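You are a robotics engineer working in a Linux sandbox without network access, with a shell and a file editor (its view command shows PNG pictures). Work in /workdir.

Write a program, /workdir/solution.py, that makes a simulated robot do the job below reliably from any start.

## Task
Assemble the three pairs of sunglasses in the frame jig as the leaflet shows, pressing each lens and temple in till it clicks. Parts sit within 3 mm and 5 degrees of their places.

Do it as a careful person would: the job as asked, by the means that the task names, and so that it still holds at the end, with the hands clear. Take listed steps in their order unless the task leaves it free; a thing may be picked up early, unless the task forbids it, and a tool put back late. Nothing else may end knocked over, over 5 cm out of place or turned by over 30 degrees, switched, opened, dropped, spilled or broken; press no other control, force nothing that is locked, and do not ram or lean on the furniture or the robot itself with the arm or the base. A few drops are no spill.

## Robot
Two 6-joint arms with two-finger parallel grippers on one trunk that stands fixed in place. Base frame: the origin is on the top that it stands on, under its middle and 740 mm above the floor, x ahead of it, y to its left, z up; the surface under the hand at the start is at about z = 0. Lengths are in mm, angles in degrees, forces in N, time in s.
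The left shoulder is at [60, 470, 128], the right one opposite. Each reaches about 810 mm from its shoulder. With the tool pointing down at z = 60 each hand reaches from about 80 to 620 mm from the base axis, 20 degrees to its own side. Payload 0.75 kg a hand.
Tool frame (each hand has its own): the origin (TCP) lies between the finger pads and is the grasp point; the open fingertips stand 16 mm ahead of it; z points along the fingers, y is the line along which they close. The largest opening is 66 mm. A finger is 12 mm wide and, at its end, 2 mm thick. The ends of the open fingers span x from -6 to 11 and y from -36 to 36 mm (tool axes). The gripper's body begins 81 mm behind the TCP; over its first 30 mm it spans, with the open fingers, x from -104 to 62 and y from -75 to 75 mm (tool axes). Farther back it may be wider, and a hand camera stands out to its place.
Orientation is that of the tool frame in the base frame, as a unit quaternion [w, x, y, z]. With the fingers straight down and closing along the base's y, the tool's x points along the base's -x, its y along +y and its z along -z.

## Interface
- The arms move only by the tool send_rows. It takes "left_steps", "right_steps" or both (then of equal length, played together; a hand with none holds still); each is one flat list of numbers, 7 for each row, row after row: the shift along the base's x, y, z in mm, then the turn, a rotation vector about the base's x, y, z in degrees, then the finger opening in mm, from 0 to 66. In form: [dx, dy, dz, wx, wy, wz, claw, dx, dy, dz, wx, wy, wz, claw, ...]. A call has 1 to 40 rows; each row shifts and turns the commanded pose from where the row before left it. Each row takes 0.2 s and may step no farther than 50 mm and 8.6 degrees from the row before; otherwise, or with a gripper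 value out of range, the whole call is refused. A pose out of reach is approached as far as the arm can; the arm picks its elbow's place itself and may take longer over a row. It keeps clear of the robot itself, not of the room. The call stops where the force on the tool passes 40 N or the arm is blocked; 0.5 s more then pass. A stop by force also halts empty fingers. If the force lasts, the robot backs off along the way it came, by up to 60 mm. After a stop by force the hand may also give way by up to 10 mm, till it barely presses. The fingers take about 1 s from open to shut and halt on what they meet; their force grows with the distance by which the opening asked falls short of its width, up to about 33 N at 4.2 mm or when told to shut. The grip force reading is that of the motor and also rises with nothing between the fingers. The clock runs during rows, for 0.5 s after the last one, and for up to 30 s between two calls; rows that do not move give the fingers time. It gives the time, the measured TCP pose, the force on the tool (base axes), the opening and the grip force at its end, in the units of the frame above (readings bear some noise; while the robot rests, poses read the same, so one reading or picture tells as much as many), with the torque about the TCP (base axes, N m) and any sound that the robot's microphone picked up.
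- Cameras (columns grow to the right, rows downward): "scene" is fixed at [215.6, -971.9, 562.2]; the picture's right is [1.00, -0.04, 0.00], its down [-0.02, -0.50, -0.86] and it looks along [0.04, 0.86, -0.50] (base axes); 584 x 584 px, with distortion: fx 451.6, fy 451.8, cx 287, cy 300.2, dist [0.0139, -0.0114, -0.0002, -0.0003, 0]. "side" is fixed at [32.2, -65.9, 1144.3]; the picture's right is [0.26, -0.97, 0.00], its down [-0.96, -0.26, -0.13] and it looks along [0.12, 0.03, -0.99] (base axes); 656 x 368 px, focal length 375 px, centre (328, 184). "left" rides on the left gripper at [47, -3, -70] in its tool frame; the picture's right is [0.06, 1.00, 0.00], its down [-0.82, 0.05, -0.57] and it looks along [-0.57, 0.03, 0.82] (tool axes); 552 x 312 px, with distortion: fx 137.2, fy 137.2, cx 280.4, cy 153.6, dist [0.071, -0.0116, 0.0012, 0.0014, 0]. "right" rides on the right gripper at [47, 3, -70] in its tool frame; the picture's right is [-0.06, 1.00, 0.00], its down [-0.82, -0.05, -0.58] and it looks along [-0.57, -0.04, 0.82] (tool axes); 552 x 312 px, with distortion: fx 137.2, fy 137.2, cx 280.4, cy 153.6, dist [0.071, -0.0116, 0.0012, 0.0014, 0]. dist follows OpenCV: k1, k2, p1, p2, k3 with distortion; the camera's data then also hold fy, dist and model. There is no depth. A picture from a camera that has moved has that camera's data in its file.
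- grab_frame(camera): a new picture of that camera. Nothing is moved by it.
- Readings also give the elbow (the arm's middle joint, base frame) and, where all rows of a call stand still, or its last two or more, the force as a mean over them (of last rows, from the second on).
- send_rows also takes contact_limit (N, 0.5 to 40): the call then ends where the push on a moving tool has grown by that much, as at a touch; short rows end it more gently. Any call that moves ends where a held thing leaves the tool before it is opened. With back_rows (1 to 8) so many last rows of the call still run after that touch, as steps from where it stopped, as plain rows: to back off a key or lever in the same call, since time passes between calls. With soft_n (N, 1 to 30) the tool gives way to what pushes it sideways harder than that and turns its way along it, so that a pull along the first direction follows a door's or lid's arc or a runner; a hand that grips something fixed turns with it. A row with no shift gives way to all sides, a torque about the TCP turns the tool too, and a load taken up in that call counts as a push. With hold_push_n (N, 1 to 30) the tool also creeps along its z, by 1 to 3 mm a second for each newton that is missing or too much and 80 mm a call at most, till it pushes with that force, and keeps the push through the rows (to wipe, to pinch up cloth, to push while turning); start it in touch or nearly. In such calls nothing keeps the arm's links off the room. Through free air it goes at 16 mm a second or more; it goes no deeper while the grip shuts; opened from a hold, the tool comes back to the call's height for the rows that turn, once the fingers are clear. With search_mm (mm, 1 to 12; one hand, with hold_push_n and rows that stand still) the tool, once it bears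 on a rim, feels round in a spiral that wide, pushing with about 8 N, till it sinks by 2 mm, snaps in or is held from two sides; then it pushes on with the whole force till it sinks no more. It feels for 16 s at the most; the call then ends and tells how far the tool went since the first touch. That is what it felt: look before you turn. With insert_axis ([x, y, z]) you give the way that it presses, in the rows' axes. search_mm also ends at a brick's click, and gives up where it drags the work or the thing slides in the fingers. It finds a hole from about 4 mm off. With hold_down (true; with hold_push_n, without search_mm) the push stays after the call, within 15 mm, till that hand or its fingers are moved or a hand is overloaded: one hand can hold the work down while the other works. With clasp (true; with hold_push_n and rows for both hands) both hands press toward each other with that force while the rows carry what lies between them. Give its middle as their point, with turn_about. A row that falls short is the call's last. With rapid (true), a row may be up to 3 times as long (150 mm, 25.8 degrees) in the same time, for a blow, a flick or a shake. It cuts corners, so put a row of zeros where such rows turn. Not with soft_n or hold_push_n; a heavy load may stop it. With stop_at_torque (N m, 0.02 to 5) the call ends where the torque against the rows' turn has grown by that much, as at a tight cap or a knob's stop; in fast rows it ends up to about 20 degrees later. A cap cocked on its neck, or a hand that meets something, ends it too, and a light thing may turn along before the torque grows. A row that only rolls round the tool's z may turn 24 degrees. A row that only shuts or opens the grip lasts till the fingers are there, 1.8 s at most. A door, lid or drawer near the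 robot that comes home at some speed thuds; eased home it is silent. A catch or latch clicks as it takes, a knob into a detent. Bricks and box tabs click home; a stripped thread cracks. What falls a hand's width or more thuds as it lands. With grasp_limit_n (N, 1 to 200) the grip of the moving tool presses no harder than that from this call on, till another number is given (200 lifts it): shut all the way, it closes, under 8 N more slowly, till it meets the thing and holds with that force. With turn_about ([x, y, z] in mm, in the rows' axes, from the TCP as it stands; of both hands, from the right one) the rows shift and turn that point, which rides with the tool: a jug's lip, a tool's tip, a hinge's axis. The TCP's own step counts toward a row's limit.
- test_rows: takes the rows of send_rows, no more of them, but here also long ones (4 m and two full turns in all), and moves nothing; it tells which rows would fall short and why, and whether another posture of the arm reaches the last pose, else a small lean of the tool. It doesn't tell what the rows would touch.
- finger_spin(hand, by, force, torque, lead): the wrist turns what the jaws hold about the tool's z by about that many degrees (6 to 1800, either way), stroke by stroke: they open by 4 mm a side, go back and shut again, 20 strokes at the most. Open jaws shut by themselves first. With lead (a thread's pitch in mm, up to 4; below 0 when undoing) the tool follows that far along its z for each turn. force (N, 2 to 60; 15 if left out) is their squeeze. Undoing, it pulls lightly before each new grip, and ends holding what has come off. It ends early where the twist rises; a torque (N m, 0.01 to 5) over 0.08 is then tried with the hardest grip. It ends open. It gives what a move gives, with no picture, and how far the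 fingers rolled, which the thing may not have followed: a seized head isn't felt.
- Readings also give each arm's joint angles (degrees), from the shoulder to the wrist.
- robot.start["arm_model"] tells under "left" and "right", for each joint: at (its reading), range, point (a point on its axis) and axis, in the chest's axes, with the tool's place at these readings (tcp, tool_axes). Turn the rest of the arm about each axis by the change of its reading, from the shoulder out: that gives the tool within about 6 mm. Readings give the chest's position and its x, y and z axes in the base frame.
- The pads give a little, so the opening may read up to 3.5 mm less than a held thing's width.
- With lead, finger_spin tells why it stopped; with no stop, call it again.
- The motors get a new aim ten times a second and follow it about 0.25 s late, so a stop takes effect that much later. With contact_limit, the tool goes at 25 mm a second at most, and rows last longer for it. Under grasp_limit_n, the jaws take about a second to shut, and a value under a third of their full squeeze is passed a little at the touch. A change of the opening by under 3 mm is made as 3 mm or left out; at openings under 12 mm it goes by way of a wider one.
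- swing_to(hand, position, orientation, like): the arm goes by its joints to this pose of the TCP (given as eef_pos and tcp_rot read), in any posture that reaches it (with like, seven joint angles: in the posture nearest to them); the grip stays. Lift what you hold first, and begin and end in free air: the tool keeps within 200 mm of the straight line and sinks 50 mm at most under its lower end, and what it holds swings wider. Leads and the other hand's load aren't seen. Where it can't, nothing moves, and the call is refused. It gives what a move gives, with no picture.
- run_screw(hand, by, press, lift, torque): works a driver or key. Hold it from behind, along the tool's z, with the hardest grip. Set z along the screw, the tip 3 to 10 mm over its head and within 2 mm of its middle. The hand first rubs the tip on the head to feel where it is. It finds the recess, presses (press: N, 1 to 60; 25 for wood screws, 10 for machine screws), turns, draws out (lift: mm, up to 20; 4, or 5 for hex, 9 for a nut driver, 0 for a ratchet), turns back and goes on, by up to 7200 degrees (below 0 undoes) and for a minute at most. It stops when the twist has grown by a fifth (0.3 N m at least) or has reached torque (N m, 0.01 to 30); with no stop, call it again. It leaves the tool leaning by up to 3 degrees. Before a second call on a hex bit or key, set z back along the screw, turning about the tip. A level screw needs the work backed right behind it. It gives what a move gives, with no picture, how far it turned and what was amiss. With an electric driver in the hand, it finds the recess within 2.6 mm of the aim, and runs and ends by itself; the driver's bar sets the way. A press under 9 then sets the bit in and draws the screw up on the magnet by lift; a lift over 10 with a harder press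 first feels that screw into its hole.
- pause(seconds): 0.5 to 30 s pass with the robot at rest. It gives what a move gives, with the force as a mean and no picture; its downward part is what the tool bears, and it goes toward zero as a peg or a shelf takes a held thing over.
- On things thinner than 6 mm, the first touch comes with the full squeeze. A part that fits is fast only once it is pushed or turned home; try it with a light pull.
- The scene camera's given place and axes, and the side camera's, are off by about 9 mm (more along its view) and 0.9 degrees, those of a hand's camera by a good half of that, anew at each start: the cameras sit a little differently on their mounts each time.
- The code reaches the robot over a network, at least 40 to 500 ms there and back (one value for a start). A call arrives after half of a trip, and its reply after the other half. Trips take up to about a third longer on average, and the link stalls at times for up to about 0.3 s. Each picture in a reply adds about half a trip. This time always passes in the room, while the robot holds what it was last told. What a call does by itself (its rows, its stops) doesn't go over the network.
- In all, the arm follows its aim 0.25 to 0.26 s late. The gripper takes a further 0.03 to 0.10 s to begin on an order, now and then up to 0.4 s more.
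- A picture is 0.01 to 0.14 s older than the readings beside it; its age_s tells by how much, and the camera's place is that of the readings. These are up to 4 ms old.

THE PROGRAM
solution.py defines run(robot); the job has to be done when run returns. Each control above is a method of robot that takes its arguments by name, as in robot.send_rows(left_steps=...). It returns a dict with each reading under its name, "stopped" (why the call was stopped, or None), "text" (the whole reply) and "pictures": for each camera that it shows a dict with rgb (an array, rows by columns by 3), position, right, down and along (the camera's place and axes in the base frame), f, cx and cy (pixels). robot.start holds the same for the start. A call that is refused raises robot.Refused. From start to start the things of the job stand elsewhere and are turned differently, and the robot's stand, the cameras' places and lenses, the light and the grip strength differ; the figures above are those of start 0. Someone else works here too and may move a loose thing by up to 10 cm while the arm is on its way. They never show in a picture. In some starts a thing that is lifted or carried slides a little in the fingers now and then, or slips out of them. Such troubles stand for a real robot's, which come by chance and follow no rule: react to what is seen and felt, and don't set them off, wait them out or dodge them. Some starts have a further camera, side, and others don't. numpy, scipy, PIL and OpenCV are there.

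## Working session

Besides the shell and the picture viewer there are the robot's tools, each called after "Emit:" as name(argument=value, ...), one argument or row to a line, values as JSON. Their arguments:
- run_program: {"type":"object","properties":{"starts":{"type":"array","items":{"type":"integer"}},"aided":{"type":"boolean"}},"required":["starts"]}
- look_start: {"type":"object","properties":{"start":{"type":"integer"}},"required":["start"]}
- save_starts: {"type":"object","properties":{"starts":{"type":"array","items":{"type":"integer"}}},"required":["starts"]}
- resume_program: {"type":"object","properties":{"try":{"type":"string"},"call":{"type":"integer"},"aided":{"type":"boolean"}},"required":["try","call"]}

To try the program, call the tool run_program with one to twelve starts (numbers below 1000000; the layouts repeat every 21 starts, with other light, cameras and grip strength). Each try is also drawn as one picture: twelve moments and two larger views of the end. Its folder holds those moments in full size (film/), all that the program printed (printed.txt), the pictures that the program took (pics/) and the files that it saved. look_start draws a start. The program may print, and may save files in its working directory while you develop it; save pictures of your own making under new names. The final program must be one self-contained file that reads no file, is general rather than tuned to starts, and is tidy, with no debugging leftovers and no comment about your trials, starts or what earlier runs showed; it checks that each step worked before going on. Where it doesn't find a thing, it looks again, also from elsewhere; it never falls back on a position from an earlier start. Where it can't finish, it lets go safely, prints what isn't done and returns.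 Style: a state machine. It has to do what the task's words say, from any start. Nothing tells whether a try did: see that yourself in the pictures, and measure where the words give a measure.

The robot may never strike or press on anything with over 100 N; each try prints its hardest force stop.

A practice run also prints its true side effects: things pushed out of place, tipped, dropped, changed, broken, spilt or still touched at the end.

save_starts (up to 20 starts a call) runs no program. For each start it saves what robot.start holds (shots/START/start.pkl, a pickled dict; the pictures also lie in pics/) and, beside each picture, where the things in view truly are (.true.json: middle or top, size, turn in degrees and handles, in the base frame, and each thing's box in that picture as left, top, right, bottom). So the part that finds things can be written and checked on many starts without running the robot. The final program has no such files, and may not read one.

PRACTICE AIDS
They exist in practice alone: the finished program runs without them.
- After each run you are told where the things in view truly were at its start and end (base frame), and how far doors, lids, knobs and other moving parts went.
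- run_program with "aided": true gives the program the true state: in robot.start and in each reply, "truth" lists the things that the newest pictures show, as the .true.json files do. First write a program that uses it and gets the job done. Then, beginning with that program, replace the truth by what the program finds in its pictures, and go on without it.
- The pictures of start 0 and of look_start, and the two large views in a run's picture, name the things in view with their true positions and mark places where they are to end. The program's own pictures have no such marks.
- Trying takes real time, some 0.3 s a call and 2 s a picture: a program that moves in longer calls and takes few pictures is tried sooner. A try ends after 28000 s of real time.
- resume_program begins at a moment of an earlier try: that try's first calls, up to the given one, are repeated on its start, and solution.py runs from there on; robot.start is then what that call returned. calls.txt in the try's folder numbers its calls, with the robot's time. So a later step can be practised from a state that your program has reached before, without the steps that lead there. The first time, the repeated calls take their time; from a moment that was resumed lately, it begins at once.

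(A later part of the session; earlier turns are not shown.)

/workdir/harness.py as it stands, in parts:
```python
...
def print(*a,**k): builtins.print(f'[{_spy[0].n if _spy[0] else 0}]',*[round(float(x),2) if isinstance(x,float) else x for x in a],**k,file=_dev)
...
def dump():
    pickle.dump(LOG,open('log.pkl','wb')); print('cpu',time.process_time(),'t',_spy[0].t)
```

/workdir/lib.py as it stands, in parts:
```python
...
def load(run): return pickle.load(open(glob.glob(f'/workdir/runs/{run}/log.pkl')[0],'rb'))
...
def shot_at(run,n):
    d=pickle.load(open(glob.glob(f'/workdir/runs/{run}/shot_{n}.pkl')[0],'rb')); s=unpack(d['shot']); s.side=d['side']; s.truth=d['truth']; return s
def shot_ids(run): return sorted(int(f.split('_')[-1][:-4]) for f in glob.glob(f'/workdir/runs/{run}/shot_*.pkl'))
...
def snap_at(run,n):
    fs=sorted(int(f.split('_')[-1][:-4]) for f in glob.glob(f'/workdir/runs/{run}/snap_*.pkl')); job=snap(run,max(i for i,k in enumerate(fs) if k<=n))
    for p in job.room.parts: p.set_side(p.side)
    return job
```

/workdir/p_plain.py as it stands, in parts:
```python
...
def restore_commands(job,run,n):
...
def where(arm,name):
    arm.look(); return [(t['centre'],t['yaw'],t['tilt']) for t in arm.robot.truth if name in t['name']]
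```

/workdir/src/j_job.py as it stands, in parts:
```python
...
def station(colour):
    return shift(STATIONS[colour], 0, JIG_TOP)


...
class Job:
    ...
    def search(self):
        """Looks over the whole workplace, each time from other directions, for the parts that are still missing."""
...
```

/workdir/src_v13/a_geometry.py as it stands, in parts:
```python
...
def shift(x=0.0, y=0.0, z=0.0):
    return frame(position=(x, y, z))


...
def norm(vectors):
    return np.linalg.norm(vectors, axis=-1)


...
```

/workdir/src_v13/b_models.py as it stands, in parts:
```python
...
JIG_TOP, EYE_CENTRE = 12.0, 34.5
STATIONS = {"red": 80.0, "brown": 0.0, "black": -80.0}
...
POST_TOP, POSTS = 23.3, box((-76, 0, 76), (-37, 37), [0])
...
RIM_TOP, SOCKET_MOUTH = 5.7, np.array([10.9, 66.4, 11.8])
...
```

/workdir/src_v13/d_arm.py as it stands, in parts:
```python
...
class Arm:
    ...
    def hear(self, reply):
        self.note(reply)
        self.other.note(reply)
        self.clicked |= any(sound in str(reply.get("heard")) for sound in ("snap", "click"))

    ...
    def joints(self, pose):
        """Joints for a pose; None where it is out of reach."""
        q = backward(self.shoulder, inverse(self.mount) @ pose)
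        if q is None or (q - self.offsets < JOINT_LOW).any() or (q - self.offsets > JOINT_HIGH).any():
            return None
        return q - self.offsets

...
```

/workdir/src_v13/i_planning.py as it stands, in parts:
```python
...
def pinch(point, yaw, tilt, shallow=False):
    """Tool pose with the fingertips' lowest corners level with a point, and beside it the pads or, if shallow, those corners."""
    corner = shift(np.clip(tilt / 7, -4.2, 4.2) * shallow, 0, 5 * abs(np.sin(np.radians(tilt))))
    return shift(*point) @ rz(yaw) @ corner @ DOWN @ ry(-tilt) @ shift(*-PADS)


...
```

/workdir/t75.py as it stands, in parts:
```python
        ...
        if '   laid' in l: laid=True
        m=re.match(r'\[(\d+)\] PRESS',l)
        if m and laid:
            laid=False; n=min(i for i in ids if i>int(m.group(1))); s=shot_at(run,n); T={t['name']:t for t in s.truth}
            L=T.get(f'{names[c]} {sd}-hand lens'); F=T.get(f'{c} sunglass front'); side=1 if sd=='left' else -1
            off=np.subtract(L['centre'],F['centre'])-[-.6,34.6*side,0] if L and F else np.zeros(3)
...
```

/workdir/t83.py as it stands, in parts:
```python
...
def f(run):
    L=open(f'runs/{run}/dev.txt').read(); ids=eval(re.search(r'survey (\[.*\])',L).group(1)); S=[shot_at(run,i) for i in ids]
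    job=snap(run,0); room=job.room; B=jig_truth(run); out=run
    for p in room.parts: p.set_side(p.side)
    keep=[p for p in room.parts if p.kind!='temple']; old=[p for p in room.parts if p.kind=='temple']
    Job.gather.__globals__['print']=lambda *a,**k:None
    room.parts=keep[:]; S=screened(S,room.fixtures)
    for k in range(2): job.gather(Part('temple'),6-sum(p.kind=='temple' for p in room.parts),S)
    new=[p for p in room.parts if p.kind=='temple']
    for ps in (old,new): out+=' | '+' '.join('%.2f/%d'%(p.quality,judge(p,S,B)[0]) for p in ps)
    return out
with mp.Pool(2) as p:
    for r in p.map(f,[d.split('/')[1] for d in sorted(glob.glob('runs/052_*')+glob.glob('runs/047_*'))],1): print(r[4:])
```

```bash
cd /workdir && cat > t84.py <<'EOF'
from lib import *
import re,sys
names={'red':'grey','brown':'orange','black':'green'}
rows=[]
for d in sorted(glob.glob('runs/047_*')+glob.glob('runs/05[2-9]_*')):
    run=d.split('/')[1]; ids=shot_ids(run); row=None; c=None
    for l in open(d+'/dev.txt'):
        m=re.search(r"for the (\w+) pair's (left|right) lens.* (left|right) cost.* (\[[-\d. ]+\]) (\[[-\d. ]+\])",l)
        if m: c,sd,arm=m.groups()[:3]; hands=[]; zt=np.array(m.group(5)[1:-1].split(),float)
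        V=lambda k=-1:np.array(re.findall(r'\[([-\d. ]+)\]',l)[k].split(),float)
        if '   in hand' in l and c: hands.append((float(l.split()[4]),float(l.split()[5]),V()))
        if '   front' in l and c: fr=(float(l.split()[3]),V())
        if '   laid' in l: row=dict(run=run,c=c,sd=sd,arm=arm,zt=zt,laid=V(),tips=float(l.split()[-1]),hands=hands[:2],front=fr,n=int(l[1:l.index(']')]))
        m=re.match(r'\[(\d+)\] PRESS',l)
        if m and row:
            s=shot_at(run,min(i for i in ids if i>int(m.group(1)))); T={t['name']:t for t in s.truth}
            L=T.get(f'{names[c]} {sd}-hand lens'); F=T.get(f'{c} sunglass front'); row['shot']=s.n
            if L and F: row['off']=np.subtract(L['centre'],F['centre'])-[-.6,34.6*(1 if sd=='left' else -1),0]; row['yaw']=L['yaw']-F['yaw']; row['tilt']=L['tilt']
        if row and ('   F ' in l and 'True' in l): row['F']=int(l.split()[2]); rows.append(row); row=None
        if row and ('SETBACK' in l or 'TAKE_OUT' in l): row['F']=0; rows.append(row); row=None
rows=[r for r in rows if 'off' in r]
pickle.dump(rows,open('v/lensrows.pkl','wb'))
from collections import defaultdict
G=defaultdict(list)
for r in rows: G[r['sd'],r['arm'],round(r['zt'][1],1)].append(r)
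for k,v in sorted(G.items()): print(k,len(v),'off',np.mean([r['off'] for r in v],0),np.std([r['off'] for r in v],0),'tilt %.1f'%np.mean([r['tilt'] for r in v]),'laid',np.mean([r['laid'][:3] for r in v],0),'fail',sum(r['F']==0 for r in v))
for r in rows:
    if r['F']==0 or norm(r['off'][:2])>2.2: print(r['run'][:3],r['run'][9:],r['shot'],r['c'],r['sd'],r['zt'][1],'laid',r['laid'][:3].round(1),r['tips'],'off',r['off'].round(1),r['yaw'],r['tilt'],'F',r['F'],[(a,b,*v[:3].round(1).tolist()) for a,b,v in r['hands']])
EOF
python t84.py
```

```text
('left', 'left', np.float64(-0.6)) 2 off [ 0.1 -0.1 -1. ] [0.5 0.5 0. ] tilt 0.0 laid [ 0.15 -0.36  2.1 ] fail 0
('left', 'left', np.float64(-0.2)) 1 off [-0.4  0.4 -1. ] [0. 0. 0.] tilt 0.0 laid [ 0.19 -0.5   1.43] fail 0
('left', 'left', np.float64(-0.0)) 4 off [-0.9  0.4 -0.5] [0.87 0.   0.87] tilt 1.5 laid [-0.07  0.19  1.71] fail 0
('left', 'right', np.float64(0.0)) 6 off [-0.4 -0.1 -1. ] [0.  0.5 0. ] tilt 0.0 laid [0.18 0.15 1.46] fail 0
('left', 'right', np.float64(0.2)) 27 off [-0.25  0.14 -0.85] [0.97 0.84 0.45] tilt 0.9 laid [0.14 0.2  2.65] fail 1
('left', 'right', np.float64(0.4)) 30 off [-0.37 -0.03 -0.93] [0.31 1.38 0.25] tilt 0.6 laid [0.08 0.15 2.29] fail 2
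('left', 'right', np.float64(0.6)) 23 off [-0.31 -0.3  -0.83] [0.41 3.34 0.64] tilt 0.4 laid [0.11 0.13 2.35] fail 2
('right', 'left', np.float64(-0.4)) 1 off [-0.4 -0.4 -1. ] [0. 0. 0.] tilt 0.0 laid [-0.11 -0.14  1.87] fail 0
('right', 'right', np.float64(-0.0)) 64 off [-0.46 -0.21 -0.95] [0.3  0.5  0.28] tilt 0.2 laid [0.09 0.1  2.76] fail 0
('right', 'right', np.float64(0.4)) 23 off [-0.27 -0.1  -1.  ] [0.34 0.46 0.  ] tilt 0.0 laid [0.12 0.27 1.2 ] fail 0
047 66 474 black left 0.21 laid [-0.1  0.2  3.4] 0.78 off [3.6 3.4 0. ] -22.0 14 F 0 [(0.9, 0.86, 0.4, -0.5, 0.4), (0.78, 0.3, 1.6, 0.3, -1.5)]
047 82 296 red left 0.56 laid [ 0.2 -0.4  1.2] 1.01 off [  0.6 -15.6   2. ] 27.0 0 F 0 [(0.89, 0.88, 0.6, 0.1, 0.2), (0.93, 0.92, -0.0, -0.0, -0.0)]
052 84 571 black right 0.0 laid [-0.2 -0.6  5.1] 0.82 off [-1.4 -2.4  0. ] -2.0 7 F 12 [(0.92, 0.8, 1.3, -0.6, -2.4), (1.0, 0.98, -0.4, 0.1, 0.6)]
052 86 316 brown left 0.41 laid [0.2 0.4 1.9] 0.66 off [-1.4 -5.6  0. ] -7.0 8 F 0 [(1.0, 0.94, -1.2, -0.3, 0.9), (1.0, 0.97, -0.3, -0.2, 0.8)]
052 91 512 black left 0.21 laid [-0.1  0.5  4. ] 1.22 off [-2.4 -1.6  1. ] 8.0 6 F 12 [(0.92, 0.81, 0.4, -0.4, -1.8), (0.84, 0.81, -0.4, 0.2, 0.6)]
053 87 355 brown left 0.41 laid [-0.5  0.4  1.7] 1.17 off [-0.4  4.4  0. ] -8.0 9 F 0 [(1.0, 0.99, 0.1, -0.3, 0.8), (0.9, 0.86, -0.0, -0.1, 0.4)]
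053 95 365 red left 0.56 laid [-0.2  0.6  3. ] 1.22 off [-1.4  3.4  0. ] 3.0 10 F 0 [(0.97, 0.97, -1.2, -0.3, 0.5), (0.96, 0.98, -0.1, 0.0, -0.2)]
053 95 799 brown right -0.0 laid [-0.2 -0.4  5.9] 0.9 off [-2.4 -0.4  1. ] -3.0 6 F 12 [(0.93, 0.92, -0.1, 0.1, -0.5), (1.0, 1.0, -0.1, 0.2, -0.6)]
053 95 1001 red left 0.0 laid [-0.2  0.6  0.5] 0.64 off [-2.4  0.4  1. ] 4.0 6 F 12 [(1.0, 0.99, -0.0, -0.1, 0.4), (0.86, 0.76, -0.7, -0.5, 1.7)]
```

```bash
cd /workdir && cat p_plain.py; grep -n "restore_commands" -r --include=*.py . | grep -v runs/ | head -5; sed -n '343,358p' runs/053_start87/calls.txt | cut -c1-200; python - <<'EOF'
from lib import *
for run,a,b in (('053_start87',342,355),('053_start95',355,365)):
  for e in load(run):
    if a<=e['n']<=b: r=e['r']; print(e['n'],e['kind'],len(e['kw'].get('right_steps',[]))//7,np.round(e['kw'].get('right_steps',[0]*7)[-1],1),r['t'],r['right_eef_pos'],r['right_force'],r['right_grip_width'],r['right_gripper_force'])
EOF
```

```text
def to_plain(o,memo=None):
    memo={} if memo is None else memo
    if id(o) in memo: return memo[id(o)]
    if type(o).__name__=='Spy': return '<robot>'
    if isinstance(o,np.ndarray) and o.ndim==3 and o.shape[2]==3 and o.shape[1]>500: return {'<rgb>':o.astype(np.uint8)}
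    if type(o).__name__ in globals() and hasattr(o,'__dict__') and not callable(o):
        d=memo[id(o)]={'<class>':type(o).__name__}
        for k,v in o.__dict__.items(): d[k]=to_plain({a:b for a,b in v.items() if a!='pictures'} if k=='reply' else v,memo)
        return d
    if isinstance(o,list): return [to_plain(v,memo) for v in o]
    if isinstance(o,tuple): return tuple(to_plain(v,memo) for v in o)
    if isinstance(o,dict): return {k:to_plain(v,memo) for k,v in o.items()}
    return o
def from_plain(o,robot,memo=None):
    memo={} if memo is None else memo
    if id(o) in memo: return memo[id(o)]
    if isinstance(o,str) and o=='<robot>': return robot
    if isinstance(o,dict) and '<rgb>' in o: return np.float32(o['<rgb>'])
    if isinstance(o,dict) and '<class>' in o:
        c=globals()[o['<class>']]; x=memo[id(o)]=c.__new__(c)
        for k,v in o.items():
            if k!='<class>': setattr(x,k,from_plain(v,robot,memo))
        return x
    if isinstance(o,list): return [from_plain(v,robot,memo) for v in o]
    if isinstance(o,tuple): return tuple(from_plain(v,robot,memo) for v in o)
    if isinstance(o,dict): return {k:from_plain(v,robot,memo) for k,v in o.items()}
    return o
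def restore_commands(job,run,n):
    for a in job.room.arms:
        for e in pickle.load(open(f'/workdir/runs/{run}/log.pkl','rb')):
            if e['n']>n: break
            kw,r=e['kw'],e['r']
            if e['kind']=='swing_to' and kw['hand']==a.side:
                w,x,y,z=kw['orientation']; a.command=frame(Rotation.from_quat([x,y,z,w]).as_matrix(),kw['position'])
            if a.side+'_steps' in kw:
                for row in np.reshape(kw[a.side+'_steps'],(-1,7)): a.command=nudged(a.command,row[:6]); a.claw=row[6]
                if r['stopped']:
                    w,x,y,z=r[a.side+'_tcp_rot']; a.command=frame(Rotation.from_quat([x,y,z,w]).as_matrix(),r[a.side+'_eef_pos'])
        a.adrift=False
    job.robot.n=n
def where(arm,name):
    arm.look(); return [(t['centre'],t['yaw'],t['tilt']) for t in arm.robot.truth if name in t['name']]
./solution.py:2348:def restore_commands(job,run,n):
./p_plain.py:28:def restore_commands(job,run,n):
343 660.3 s send_rows
344 662.1 s send_rows
345 663.2 s send_rows
346 664.4 s send_rows
347 665.5 s send_rows
348 666.6 s send_rows
349 667.9 s send_rows
350 669.0 s send_rows
351 670.0 s send_rows
352 671.5 s send_rows
353 673.4 s send_rows
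354 675.3 s send_rows
355 675.6 s grab_frame
356 679.9 s send_rows
357 682.1 s send_rows
358 684.0 s send_rows
342 send_rows 6 0.0 658.6 [350.9, 58.7, 39.2] [2.7, 3.2, 3.6] 34.8 9.9
343 send_rows 5 0.0 660.3 [352.4, 58.2, 55.9] [-2.2, -2.7, -6.7] 34.8 10.0
344 send_rows 5 0.0 662.1 [353.0, 57.5, 38.9] [1.4, 3.1, 3.8] 34.8 9.8
345 send_rows 2 0.0 663.2 [352.9, 57.7, 35.3] [-0.3, 0.1, 2.4] 34.8 9.5
346 send_rows 2 0.0 664.4 [352.9, 57.9, 34.3] [1.4, 1.4, 3.6] 34.8 10.3
347 send_rows 2 0.0 665.5 [351.7, 58.4, 33.8] [-1.4, -4.1, 1.7] 34.8 10.1
348 send_rows 2 0.0 666.6 [351.7, 58.7, 32.4] [-0.7, 0.6, 4.2] 34.8 10.2
349 send_rows 2 0.0 667.9 [351.8, 58.7, 32.3] [-1.4, -2.6, 6.0] 34.8 10.1
350 send_rows 2 0.0 669.0 [351.8, 58.8, 32.2] [-3.3, -4.1, 6.2] 34.8 9.2
351 send_rows 1 0.0 670.0 [351.6, 59.7, 32.5] [4.8, 7.0, 0.7] 34.8 9.5
352 send_rows 4 38.1 671.5 [350.5, 60.2, 32.5] [2.9, 4.8, 0.6] 37.8 0.1
353 send_rows 4 42.8 673.4 [350.5, 60.7, 32.5] [6.5, 9.1, 2.6] 42.6 0.1
354 send_rows 6 42.8 675.3 [350.5, 60.9, 59.5] [-1.9, -0.8, -6.0] 42.6 0.1
355 send_rows 6 0.0 733.8 [434.3, 54.5, 58.1] [-1.3, -0.9, -5.1] 34.9 10.1
356 send_rows 5 0.0 735.7 [434.1, 54.5, 39.1] [1.9, 2.5, 4.5] 34.9 10.0
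357 send_rows 2 0.0 736.9 [432.3, 55.0, 35.6] [-5.3, -6.4, 1.7] 34.9 9.4
358 send_rows 2 0.0 738.2 [433.3, 55.1, 35.0] [-5.3, -5.2, 2.2] 34.9 10.2
359 send_rows 2 0.0 739.5 [433.2, 55.1, 34.9] [-8.0, -6.8, 2.8] 34.7 9.6
360 send_rows 2 0.0 740.8 [433.2, 55.1, 34.8] [-10.8, -11.2, 2.9] 34.7 9.9
361 send_rows 1 0.0 741.8 [433.0, 55.1, 35.0] [5.4, 5.8, 0.2] 34.9 9.7
362 send_rows 4 38.2 743.5 [432.2, 55.9, 34.8] [2.7, 2.0, -0.6] 37.8 0.1
363 send_rows 4 42.8 745.4 [431.4, 56.6, 35.6] [-3.3, -2.3, -0.5] 42.8 0.1
364 send_rows 6 42.8 747.5 [431.8, 57.0, 64.1] [-0.8, -0.6, -6.3] 42.8 0.2
```

```bash
cd /workdir && cp hook.py hook_temples.py && cat > hook.py <<'EOF'
def exp(state,job=job):
    k=os.getcwd().split('_')[-1]; run,n,nm={'start87':('053_start87',347,'orange left'),'start95':('053_start95',357,'grey left')}[k]
    restore_commands(job,run,n); arm=job.room.arms[1]
    builtins.print(where(arm,nm))
    for e in pickle.load(open(f'/workdir/runs/{run}/log.pkl','rb')):
        if n<e['n']<=n+7:
            arm.hear(arm.robot.send_rows(**e['kw'])); builtins.print(e['n'],arm.reply['right_eef_pos'],arm.opening,where(arm,nm))
globals()['EXPERIMENT']=exp
EOF
```

```text
(no output)
```

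Emit:
resume_program(
  try="053_start87",
  call=347,
  aided=true,
)

```text
start 87: the program ran to its end; ended at 678 s after 15 calls; force stops 0; side effects: none; picture: runs/054_start87/film.png
truly, at the start (base frame, mm): black sunglass front middle [311.0, -18.0, 18.0], turned 175.0 degrees; brown sunglass front middle [328.0, 274.0, 23.0], turned -180.0 degrees; red sunglass front middle [293.0, 81.0, 24.0], turned 179.0 degrees; green left-hand lens middle [397.0, -138.0, 25.0], turned -85.0 degrees; green right-hand lens middle [404.0, -211.0, 25.0], turned -85.0 degrees; orange left-hand lens middle [246.0, -151.0, 25.0], turned -85.0 degrees; orange right-hand lens middle [252.0, -225.0, 25.0], turned -85.0 degrees; grey left-hand lens middle [322.0, -145.0, 25.0], turned -85.0 degrees; grey right-hand lens middle [328.0, -218.0, 25.0], turned -85.0 degrees; black left-hand plug-in temple middle [156.0, -301.0, 4.0], turned 64.0 degrees; black right-hand plug-in temple middle [413.0, -449.0, 3.0], turned 115.0 degrees; brown left-hand plug-in temple middle [552.0, -243.0, 4.0], turned -117.0 degrees; brown right-hand plug-in temple middle [393.0, -455.0, 12.0], turned 124.0 degrees; red left-hand plug-in temple middle [585.0, -316.0, 4.0], turned -30.0 degrees; red right-hand plug-in temple middle [552.0, -385.0, 3.0], turned 179.0 degrees; cotton mop middle [415.0, 490.0, 9.0], turned -90.0 degrees
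truly, at the end (base frame, mm): black sunglass front middle [275.0, 19.0, 18.0], turned -90.0 degrees; brown sunglass front middle [355.0, 20.0, 18.0], turned -90.0 degrees; red sunglass front middle [435.0, 19.0, 18.0], turned -90.0 degrees; green left-hand lens middle [397.0, -138.0, 25.0], turned -85.0 degrees; green right-hand lens middle [404.0, -211.0, 25.0], turned -85.0 degrees; orange left-hand lens middle [354.0, 54.0, 17.0], turned -91.0 degrees; orange right-hand lens middle [252.0, -225.0, 25.0], turned -85.0 degrees; grey left-hand lens middle [434.0, 54.0, 15.0], turned -90.0 degrees; grey right-hand lens middle [328.0, -218.0, 25.0], turned -85.0 degrees; black left-hand plug-in temple middle [156.0, -301.0, 4.0], turned 64.0 degrees; black right-hand plug-in temple middle [413.0, -449.0, 3.0], turned 115.0 degrees; brown left-hand plug-in temple middle [552.0, -243.0, 4.0], turned -117.0 degrees; brown right-hand plug-in temple middle [393.0, -455.0, 12.0], turned 124.0 degrees; red left-hand plug-in temple middle [585.0, -316.0, 4.0], turned -30.0 degrees; red right-hand plug-in temple middle [552.0, -385.0, 3.0], turned 179.0 degrees; front rest middle [324.0, 225.0, 9.0], turned -86.0 degrees
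[([354.0, 55.0, 21.0], -88.0, 1)]
348 [351.6, 58.4, 32.4] 34.8 [([354.0, 56.0, 20.0], -87.0, 1)]
349 [351.7, 58.3, 32.2] 34.8 [([354.0, 56.0, 20.0], -88.0, 1)]
350 [351.7, 58.3, 32.2] 34.8 [([354.0, 56.0, 20.0], -88.0, 1)]
351 [351.6, 58.7, 32.4] 34.8 [([354.0, 56.0, 20.0], -88.0, 1)]
352 [351.1, 59.9, 32.8] 37.8 [([354.0, 54.0, 17.0], -91.0, 0)]
353 [351.7, 59.3, 32.6] 42.9 [([354.0, 54.0, 17.0], -91.0, 0)]
354 [351.3, 60.5, 59.4] 42.9 [([354.0, 54.0, 17.0], -91.0, 0)]
filled 4 setbacks 2 t 678.0
```

Emit:
resume_program(
  try="053_start95",
  call=357,
  aided=true,
)

```text
start 95: the program ran to its end; ended at 752 s after 15 calls; force stops 0; side effects: none; picture: runs/055_start95/film.png
truly, at the start (base frame, mm): black sunglass front middle [134.0, 172.0, 6.0], turned -56.0 degrees; brown sunglass front middle [363.0, 169.0, 18.0], turned -159.0 degrees; red sunglass front middle [358.0, 62.0, 18.0], turned 170.0 degrees; green left-hand lens middle [430.0, -143.0, 25.0], turned -90.0 degrees; green right-hand lens middle [430.0, -217.0, 25.0], turned -90.0 degrees; orange left-hand lens middle [278.0, -143.0, 25.0], turned -90.0 degrees; orange right-hand lens middle [278.0, -217.0, 25.0], turned -90.0 degrees; grey left-hand lens middle [354.0, -143.0, 25.0], turned -90.0 degrees; grey right-hand lens middle [354.0, -217.0, 25.0], turned -90.0 degrees; black left-hand plug-in temple middle [426.0, -393.0, 4.0], turned -100.0 degrees; black right-hand plug-in temple middle [514.0, -407.0, 4.0], turned -129.0 degrees; brown left-hand plug-in temple middle [141.0, -112.0, 4.0], turned -28.0 degrees; brown right-hand plug-in temple middle [142.0, -268.0, 3.0], turned -58.0 degrees; red left-hand plug-in temple middle [326.0, -456.0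, 4.0], turned 79.0 degrees; red right-hand plug-in temple middle [486.0, -301.0, 7.0], turned -2.0 degrees; cotton mop middle [415.0, 490.0, 9.0], turned -90.0 degrees
truly, at the end (base frame, mm): black sunglass front middle [275.0, 20.0, 18.0], turned -90.0 degrees; brown sunglass front middle [356.0, 19.0, 18.0], turned -90.0 degrees; red sunglass front middle [436.0, 20.0, 18.0], turned -90.0 degrees; green left-hand lens middle [430.0, -143.0, 25.0], turned -90.0 degrees; green right-hand lens middle [430.0, -217.0, 25.0], turned -90.0 degrees; orange left-hand lens middle [278.0, -143.0, 25.0], turned -90.0 degrees; orange right-hand lens middle [278.0, -217.0, 25.0], turned -90.0 degrees; grey left-hand lens middle [434.0, 58.0, 18.0], turned -85.0 degrees; grey right-hand lens middle [354.0, -217.0, 25.0], turned -90.0 degrees; black left-hand plug-in temple middle [426.0, -393.0, 4.0], turned -100.0 degrees; black right-hand plug-in temple middle [514.0, -407.0, 4.0], turned -129.0 degrees; brown left-hand plug-in temple middle [141.0, -112.0, 4.0], turned -28.0 degrees; brown right-hand plug-in temple middle [142.0, -268.0, 3.0], turned -58.0 degrees; red left-hand plug-in temple middle [326.0, -456.0, 4.0], turned 79.0 degrees; red right-hand plug-in temple middle [486.0, -301.0, 7.0], turned -2.0 degrees; sunglasses leaflet middle [605.0, 95.0, 133.0], turned -90.0 degrees
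[([432.0, 58.0, 21.0], -87.0, 0)]
358 [433.1, 55.8, 35.0] 34.9 [([433.0, 58.0, 21.0], -87.0, 1)]
359 [433.2, 55.7, 34.7] 34.9 [([433.0, 58.0, 20.0], -87.0, 1)]
360 [433.3, 55.7, 34.7] 34.9 [([433.0, 58.0, 21.0], -87.0, 1)]
361 [432.3, 55.1, 36.3] 34.9 [([433.0, 58.0, 22.0], -86.0, 0)]
362 [432.6, 55.1, 36.8] 38.0 [([434.0, 58.0, 18.0], -85.0, 8)]
363 [432.8, 55.4, 37.3] 42.8 [([434.0, 58.0, 18.0], -85.0, 8)]
364 [432.5, 55.8, 63.8] 42.8 [([434.0, 58.0, 18.0], -85.0, 8)]
filled 4 setbacks 1 t 751.4
```

```bash
cd /workdir && grep -n "JOINT_LOW" src/a_geometry.py; python - <<'EOF'
from lib import *
import pickle
st=pickle.load(open('shots/0/start.pkl','rb')); print(st['arm_model']['right']['range'])
for run in ('053_start95','053_start85','053_start97'):
  job=snap_at(run,600); room=job.room
  for arm in room.arms:
    for c in STATIONS:
      for side in (1,-1):
        goal=station(c)@shift(0,side*EYE_CENTRE,RIM_TOP); out=[]
        for yaw in (90,-90):
            ok=[t for t in (0,12,-12,24,-24,34,-34) if arm.joints(goal@pinch((0,0,0),yaw,t,True)) is not None]
            out.append(ok[:3])
        if side==1: print(run[9:],arm.side,c,side,out)
  tray=room.fixtures['tray'][0]
  for arm in room.arms:
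    for x in (-76,0,76):
        P=tray@shift(x,37,POST_TOP); print('   tray',arm.side,x,[[t for t in (0,12,-12,24,-24,34,-34,45,-45) if arm.joints(P@pinch((0,0,0),yaw,t,True)) is not None][:3] for yaw in (90,-90)])
EOF
```

```text
91:JOINT_LOW = np.array([-170, -98, 34, -165, 12, -168.0])
[[-175.0, 175.0], [-104.0, 70.0], [0.0, 0.0], [2.0, 178.0], [-175.0, 175.0], [-105.0, 126.0], [-175.0, 175.0]]
95 left red 1 [[0, -12, -24], [0, 12, 24]]
95 left brown 1 [[0, 12, -12], [0, 12, -12]]
95 left black 1 [[0, 12, -12], [0, 12, -12]]
95 right red 1 [[24, 34], [-24, -34]]
95 right brown 1 [[12, 24, 34], [-12, -24, -34]]
95 right black 1 [[0, 12, 24], [0, -12, -24]]
   tray left -76 [[-24, -34, -45], [24, 34, 45]]
   tray left 0 [[-34, -45], [34, 45]]
   tray left 76 [[-45], []]
   tray right -76 [[0, 12, -12], [0, 12, -12]]
   tray right 0 [[0, 12, -12], [0, 12, -12]]
   tray right 76 [[0, 12, -12], [0, 12, -12]]
85 left red 1 [[-12, -24, -34], [12, 24, 34]]
85 left brown 1 [[0, -12, -24], [0, 12, 24]]
85 left black 1 [[0, 12, -12], [0, 12, -12]]
85 right red 1 [[12, 24, 34], [-12, -24, -34]]
85 right brown 1 [[0, 12, 24], [0, -12, -24]]
85 right black 1 [[0, 12, -12], [0, 12, -12]]
   tray left -76 [[-34, -45], [45]]
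   tray left 0 [[], []]
   tray left 76 [[], []]
   tray right -76 [[0, 12, -12], [0, 12, -12]]
   tray right 0 [[0, 12, -12], [0, 12, -12]]
   tray right 76 [[0, 12, -12], [0, 12, -12]]
97 left red 1 [[0, -12, -24], [0, 12, 24]]
97 left brown 1 [[0, 12, -12], [0, 12, -12]]
97 left black 1 [[0, 12, -12], [0, 12, -12]]
97 right red 1 [[24, 34], [-24, -34]]
97 right brown 1 [[12, 24, 34], [-12, -24, -34]]
97 right black 1 [[0, 12, 24], [0, -12, -24]]
   tray left -76 [[-24, -34, -45], [24, 34, 45]]
   tray left 0 [[-34, -45], [34, 45]]
   tray left 76 [[-45], [45]]
   tray right -76 [[0, 12, -12], [0, 12, -12]]
   tray right 0 [[0, 12, -12], [0, 12, -12]]
   tray right 76 [[0, 12, -12], [0, 12, -12]]
```

```bash
cd /workdir && ls && ls src && wc -l src/* && cat mk.py && echo "globals()['MOST_SETBACKS']=20" > hook.py && ls snap.txt
```

```text
G.pkl
__pycache__
al_005_start20.pkl
al_005_start5.pkl
ba.py
cal.pkl
dev.py
dry.py
e10.py
e11.py
e12.py
e13.py
e14.py
e15.py
e16.py
e17.py
e18.py
e19.py
ed.py
fing.pkl
fing1.py
fing2.py
fing3.py
fing4.py
fing80.pkl
fingx.pkl
front.pkl
geo.py
harness.py
hook.py
hook_inj.py
hook_temples.py
inj.py
jig3.py
jigmap.pkl
jigmap.py
jigmap2.py
kin1.py
lens.pkl
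lib.py
m_front.py
m_lens.py
m_temple.py
m_temple2.py
mk.py
p1.py
p10.py
p2.py
p3.py
p4.py
p5.py
p6.py
p7.py
p8.py
p9.py
p_common.py
p_exp.py
p_ins.py
p_plain.py
p_run.py
pics
plug.py
rng.sh
runs
sb.sh
shots
solution.py
src
src_v10
src_v11
src_v12
src_v13
src_v5
src_v6
src_v7
src_v8
src_v9
start0
t1.py
t10.py
t11.py
t12.py
t13.py
t14.py
t15.py
t16.py
t17.py
t18.py
t19.py
t2.py
t20.py
t21.py
t22.py
t23.py
t24.py
t25.py
t26.py
t27.py
t28.py
t29.py
t3.py
t30.py
t31.py
t32.py
t33.py
t34.py
t35.py
t36.py
t37.py
t38.py
t39.py
t4.py
t40.py
t41.py
t42.py
t43.py
t44.py
t45.py
t46.py
t47.py
t48.py
t49.py
t5.py
t50.py
t51.py
t52.py
t53.py
t54.py
t55.py
t56.py
t57.py
t6.py
t60.py
t61.py
t62.py
t63.py
t64.py
t65.py
t66.py
t67.py
t68.py
t69.py
t7.py
t70.py
t71.py
t72.py
t73.py
t74.py
t75.py
t76.py
t77.py
t78.py
t79.py
t8.py
t80.py
t81.py
t82.py
t83.py
t84.py
t9.py
temple.pkl
temple2.pkl
util.py
v
views.pkl
a_geometry.py
b_models.py
c_vision.py
d_arm.py
e_calibration.py
f_room.py
g_finding.py
h_handling.py
i_planning.py
j_job.py
   139 src/a_geometry.py
   151 src/b_models.py
   298 src/c_vision.py
   308 src/d_arm.py
    91 src/e_calibration.py
   186 src/f_room.py
   234 src/g_finding.py
   103 src/h_handling.py
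   226 src/i_planning.py
   535 src/j_job.py
  2271 total
"""mk.py: dev build of solution.py; 'final' = sources only, dev lines stripped"""
import sys,glob,re
src='\n\n'.join(open(f).read() for f in sorted(glob.glob('/workdir/src/*.py')))
if sys.argv[1:]==['final']:
    src=''.join(l for l in src.splitlines(True) if not l.rstrip().endswith('# dev')); src=re.sub(r'\n{4,}','\n\n\n',src)
else:
    for f in ['harness.py','p_plain.py']+(sys.argv[1:] or ['p_run.py']): src+='\n\n'+open('/workdir/'+f).read()
compile(src,'solution.py','exec'); open('/workdir/solution.py','w').write(src)ls: cannot access 'snap.txt': No such file or directory
```

```bash
cd /workdir && cat src/i_planning*
```

```text
# ---------------------------------------------------------------- planning how to take a part and where to put it

PADS = np.array([PAD_MIDDLE, 0, FINGERTIP])
TIPPED = -110.0
EASE = np.array([14, 14, 22, 14, 14, 14])


def pinch(point, yaw, tilt, shallow=False):
    """Tool pose with the fingertips' lowest corners level with a point, and beside it the pads or, if shallow, those corners."""
    corner = shift(np.clip(tilt / 7, -4.2, 4.2) * shallow, 0, 5 * abs(np.sin(np.radians(tilt))))
    return shift(*point) @ rz(yaw) @ corner @ DOWN @ ry(-tilt) @ shift(*-PADS)


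def temple_grip(side, face, height, slant, depth=1.8):
    """Tool pose in a temple's frame: across its width from one face, pointing by the slant towards its plug."""
    below, point, above = [[np.interp(height + step, TEMPLE[:, 2], TEMPLE[:, k]) for k in range(3)] for step in (-4, 0, 4)]
    bend = heading(np.subtract(above, below)[::-2])
    return shift(*np.multiply(point, (1, -side, 1))) @ ry(bend) @ rz(-90 * face) @ ry(-90) @ pinch((0, 0, -depth), 0, -slant)


class Grip:
    """A way to take a part. Both tool poses are in the part's frame: as the part is taken, and as it is then held."""

    def __init__(self, held, width, spare, cost, taking=None):
        self.held, self.width, self.opening, self.cost = held, width, width + spare, cost
        self.taking = held if taking is None else taking


def rolled(pose, held, lean):
    """A grip on a lying temple with the fingers level, or leaning; the temple rolls into line as they shut."""
    tool = pose @ held
    axis, pads = unit(np.cross(tool[:3, 1], pose[:3, 1])), carry(tool, PADS)
    roll = lean - np.degrees(np.arctan(tool[2, 1] / np.cross(axis, tool[:3, 1])[2]))
    return inverse(pose) @ nudged(shift(*pads), np.r_[0, 0, 0, roll * axis]) @ shift(*-pads) @ tool


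def by_faces(held):
    """The grip on a temple that stood on its edge, hook down, instead of lying flat."""
    pads = carry(held, PADS)
    return shift(*pads) @ rz(90 * np.sign(held[1, 2])) @ shift(*-pads) @ held


def resting(part, grip):
    """The pose in which a held part is laid down; a temple held by its faces is left to topple."""
    if part.kind != "temple":
        return np.eye(4)
    if abs(grip[0, 2]) > abs(grip[1, 2]):
        return lying(part.side, WORKING_FACE) @ rz(-50) @ ry(13)
    return lying(part.side, -np.sign(grip[1, 2]))


def lens_pinch(side, angle):
    """Middle, direction, width and cost of a grip across a lens."""
    outline = carry(rz(-angle), lens_pieces(side)[0])
    across = outline[np.abs(outline[:, 1]) < 6, 0]
    return carry(rz(angle), ((across.min() + across.max()) / 2, 0, -0.5)), angle, np.ptp(across), 2 * (angle != 0) + (angle % 90 != 0)


def grips(part, purpose):
    """Ways to take a part for a purpose, the better ones first."""
    found = []
    if part.kind == "temple":
        choices = [(35, 29, 42), (30, 23, 36), (0,)] if purpose != "set aside" else [(55, 75, 35, 95, 20, 115, 132), (0, 22, -22, 42, -42), (0, 11, -11, 20, -20)]
        for (i, height), (j, slant), (_, lean) in itertools.product(*map(enumerate, choices)):
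            held = temple_grip(part.side, part.face, height, slant)
            width, cost = 2 * np.interp(height, *TEMPLE[:, 2:4].T) - 1.3, 0.4 * (i + j) + abs(lean) / 4
            found += [Grip(held, width, spare, cost + 1.5 * (spare < 12), rolled(part.pose, held, lean)) for spare in (16, 9)]
    else:
        pinches = [lens_pinch(part.side, angle) for angle in ((0,) if purpose == "assemble" else (0, 90, 25, -25, 55, -55))]
        if part.kind == "front":
            walls = [(point + [0, EYE_CENTRE], heading(way)) for point, way in zip(eye_ring(3.3), eye_ring(1) - eye_ring(0))]
            pinches = [((-0.4, eye * EYE_CENTRE, 0), 0, 46.0, 0) for eye in (1, -1)]
            pinches += [((x, eye * y, 0), eye * normal, 6.0, 3) for (x, y), normal in walls[:28:2] if 22 < y < 52 for eye in (1, -1)]
        tilts = (-34, -28) if purpose == "turn over" else (0, 12, -12, 24, -24, 34, -34)
        for (point, normal, width, cost), yaw, tilt, spare in itertools.product(pinches, (90, -90), tilts, (12, 7)):
            found.append(Grip(pinch(point, normal + yaw, tilt, part.kind == "lens"), width, spare,
                              cost + abs(tilt) / 15 + 0.3 * (tilt < 0) + 1.5 * (spare < 12)))
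    return sorted(found, key=lambda grip: grip.cost)


def backed(tool, distance):
    """The tool drawn up by a distance, keeping the middle between its fingers."""
    across = tool[:3, 1]
    return shift(*distance * unit([0, 0, 1] - across[2] * across)) @ tool


def access(arm, tool, grip, gauge, loose=()):
    """How the hand fares on its way down to a pose: a cost, infinite if it cannot get there, and loose parts in its way."""
    poses = [backed(tool, distance) for distance in (2.5, 12, 30)]
    joints = [arm.joints(pose) for pose in [tool, *poses]]
    if any(q is None for q in joints):
        return np.inf, []
    tips = np.concatenate([carry(pose, finger_skin(grip.opening)) for pose in poses]
                          + [carry(poses[0], finger_skin(opening)) for opening in ((grip.opening + grip.width) / 2, grip.width)])
    bulk = np.concatenate([arm.bulk(q) for q in joints[1::2]])
    clearance = min(gauge(tips).min(), gauge(bulk).min() - 9)
    if clearance < 0.3:
        return np.inf, []
    gaps = [min(cKDTree(tips - [0, 0, 2]).query(part.points)[0].min() - PART_RADIUS, cKDTree(bulk).query(part.points)[0].min() - 14)
            if norm(part.middle - tool[:3, 3]) < 220 else FAR for part in loose]
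    strained = np.maximum(EASE - np.minimum(joints - JOINT_LOW, JOINT_HIGH - joints).min(0), 0).sum() / 7
    cost = strained + 1.5 * max(2.4 - clearance, 0) + sum(max(3 - gap, 0) + 6 * (gap < 0.7) for gap in gaps)
    return cost, [part for part, gap in zip(loose, gaps) if gap < 0.7]


def lying_over(points, parts, reach, rise):
    """The parts that come within reach of some points as seen from above, and there lie higher by more than a rise."""
    gaps = [part.points[:, None] - points for part in parts]
    return [part for part, gap in zip(parts, gaps) if np.any(norm(gap[..., :2]) < reach)
            and np.median(gap[..., 2][norm(gap[..., :2]) < reach]) > rise]


class Move:
    """A way to take a part: by which arm and grip, what for, and which parts have to go first."""

    def __init__(self, part, arm, grip, purpose, blockers):
        self.part, self.arm, self.grip, self.purpose, self.blockers = part, arm, grip, purpose, blockers


def best_move(room, part, purpose, goal=None, host=None):
    """The cheapest way to take a part in order to "assemble" it at a goal, to "turn over" or to "set aside"; or None."""
    others, best, least = [other for other in room.loose if other is not part], None, np.inf
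    weighing = lying_over(part.points, others, 6, 1.2)
    if goal is not None:
        weighing += lying_over(carry(goal, part.spine), others, 13, -FAR)
    ground = min(carry(part.pose, np.concatenate(part.model.pieces))[:, 2].min(), 0) - 1.5
    arms = room.arms[1:] if part.kind == "temple" and purpose == "assemble" else room.arms
    gauges = [room.gauge(arm, [*room.loose, arm.other, host], ground) for arm in arms]
    for grip, (arm, gauge) in itertools.product(grips(part, purpose), zip(arms, gauges)):
        cost, blockers = grip.cost, weighing
        for tool in [part.pose @ grip.taking] + ([] if goal is None else [goal @ grip.held]):
            if cost < least:
                more, beside = access(arm, tool, grip, gauge, others)
                cost, blockers = cost + more, blockers + beside
        if cost < least:
            best, least = Move(part, arm, grip, purpose, blockers), cost
            best.cost = cost  # dev
    return best


def first_move(room, move):
    """The move itself if nothing is in its way, or else one that sets aside what is."""
    waiting = [move.part]
    while True:
        clearing = (best_move(room, part, "set aside") for part in move.blockers if part not in waiting)
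        before = next(filter(None, clearing), None)
        if before is None:
            return move
        move = before
        waiting.append(move.part)


def way_up(room, arm):
    """Poses by which a load comes free: straight up, or if something overhangs it, up a little and then out."""
    gauge, start = room.gauge(arm, [*room.loose, arm.other], -FAR), arm.pose
    for length, height, angle in itertools.product((0, 30, 60), (30, 20, 10), range(0, 360, 30)):
        slide = shift(*length * rz(angle)[:3, 0])
        poses = [raised(start, height), slide @ raised(start, height), slide @ raised(start, 45)]
        joints = [arm.joints(pose) for pose in [poses[0], *between(*poses[:2], 4), poses[2]]]
        gaps = [0 if q is None else gauge(arm.body(q)).min() for q in joints]
        if min(gaps) > 2 and gaps[-1] > (12 if length else 6):
            return poses if length else [raised(start, 30)]
    return [raised(start, 30)]


def free_place(room, arm, rest):
    """A bare place on the mat where the arm can lay its load in some pose, and where it can be taken for the assembly."""
    part, right = copy.copy(arm.load), room.arms[1]
    taker, own = arm if part.kind == "front" else right, Grip(arm.grip, arm.opening, 10, 0)
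    lowest = min(carry(rest, np.r_[np.concatenate(part.model.pieces), carry(arm.grip, finger_skin(own.opening))])[:, 2].min(),
                 carry(rest @ arm.grip, HAND_SKIN)[:, 2].min() - 10)
    beside, gauges = room.gauge(arm, [arm.other], -FAR), {each: room.gauge(each, [each.other]) for each in room.arms}
    places = []
    for x, y, yaw in itertools.product(range(-240, 150, 20), range(-500, 400, 25), range(0, 360, 30)):
        pose = shift(x, y, -lowest) @ rz(yaw) @ rest
        points = carry(pose, part.spine[::3])
        room_around = beside(points).min() if (points[:, 1] > WORKPLACE[1][0] + 15).all() else 0
        if room_around > 12:
            places.append((norm(np.array([x + 150, y - 150 * taker.sign])) / 100 - min(room_around, 28) / 4, pose))
    best = np.inf, None
    for cost, pose in sorted(places, key=lambda place: place[0]):
        if cost > best[0]:
            break
        part.pose = pose
        cost += access(arm, pose @ arm.grip, own, gauges[arm])[0]
        if part.kind == "temple" and cost < best[0]:
            grip = grips(part, "assemble")[0]
            cost += access(taker, pose @ grip.taking, grip, gauges[taker])[0]
        if cost < best[0]:
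            best = cost, pose
    if best[1] is None:
        raise Setback("there is no room to lay a part down")
    return best[1]


def meeting(room, giver):
    """Where the other arm can take over an upright temple from its other face: the temple's pose and that grip."""
    temple, taker, options = giver.load, giver.other, []
    grip = temple_grip(temple.side, np.sign(giver.grip[1, 2]), carry(giver.grip, PADS)[2] + 42, 30, 5)
    gauges = [room.gauge(arm, [arm.other]) for arm in (giver, taker)]
    for x, y, z, yaw in itertools.product(range(-200, 1, 50), (-60, 0, 60), range(50, 260, 50), range(0, 360, 20)):
        pose = shift(x, y, z) @ rz(yaw)
        joints = [giver.joints(pose @ giver.grip), taker.joints(pose @ grip), taker.joints(pose @ grip @ shift(z=-50))]
        if all(q is not None for q in joints):
            ease = min(np.minimum(q - JOINT_LOW, JOINT_HIGH - q).min() for q in joints)
            options.append((min(ease, 22) - (z + x) / 25, pose, joints))
    for _, pose, joints in sorted(options, key=lambda option: -option[0]):
        if min(gauge(arm.body(q)).min() for gauge, arm, q in zip(gauges, (giver, taker), joints)) > 25:
            return pose, grip
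    raise Setback("there is no room to hand a temple over")


def watch_point(room, arm, mouth):
    """Joints with which the arm's camera sees a socket across the other camera's line of sight; None if there are none."""
    holder, point = arm.other, mouth[:3, 3] + [0, 0, 5]
    lowest = cKDTree(holder.body(holder.reach(raised(mouth @ holder.grip, -PLUG_LENGTH))))
    gauge, sight = room.gauge(arm), room.gauge(holder, [arm])
    options = itertools.product(range(115, 260, 15), (55, 45, 65, 35), range(-60, 31, 10), (0, 20, -20))
    for distance, tilt, yaw, lean in sorted(options, key=lambda o: o[0] / np.cos(np.radians(o[2])) ** 2 + abs(o[1] - 55) + abs(o[3])):
        tool = nudged(shift(*point), [0, 0, 0, *lean * arm.viewpoint(point, distance, yaw, tilt)[:3, 2]]) @ shift(*-point)
        tool = tool @ arm.viewpoint(point, distance, yaw, tilt)
        q = arm.joints(tool)
        if q is not None and sight(np.linspace(point, (tool @ arm.camera)[:3, 3], 24)[5:]).min() > 7:
            body = arm.body(q)
            if gauge(body).min() > 14 and lowest.query(body)[0].min() > 20:
                return q
```

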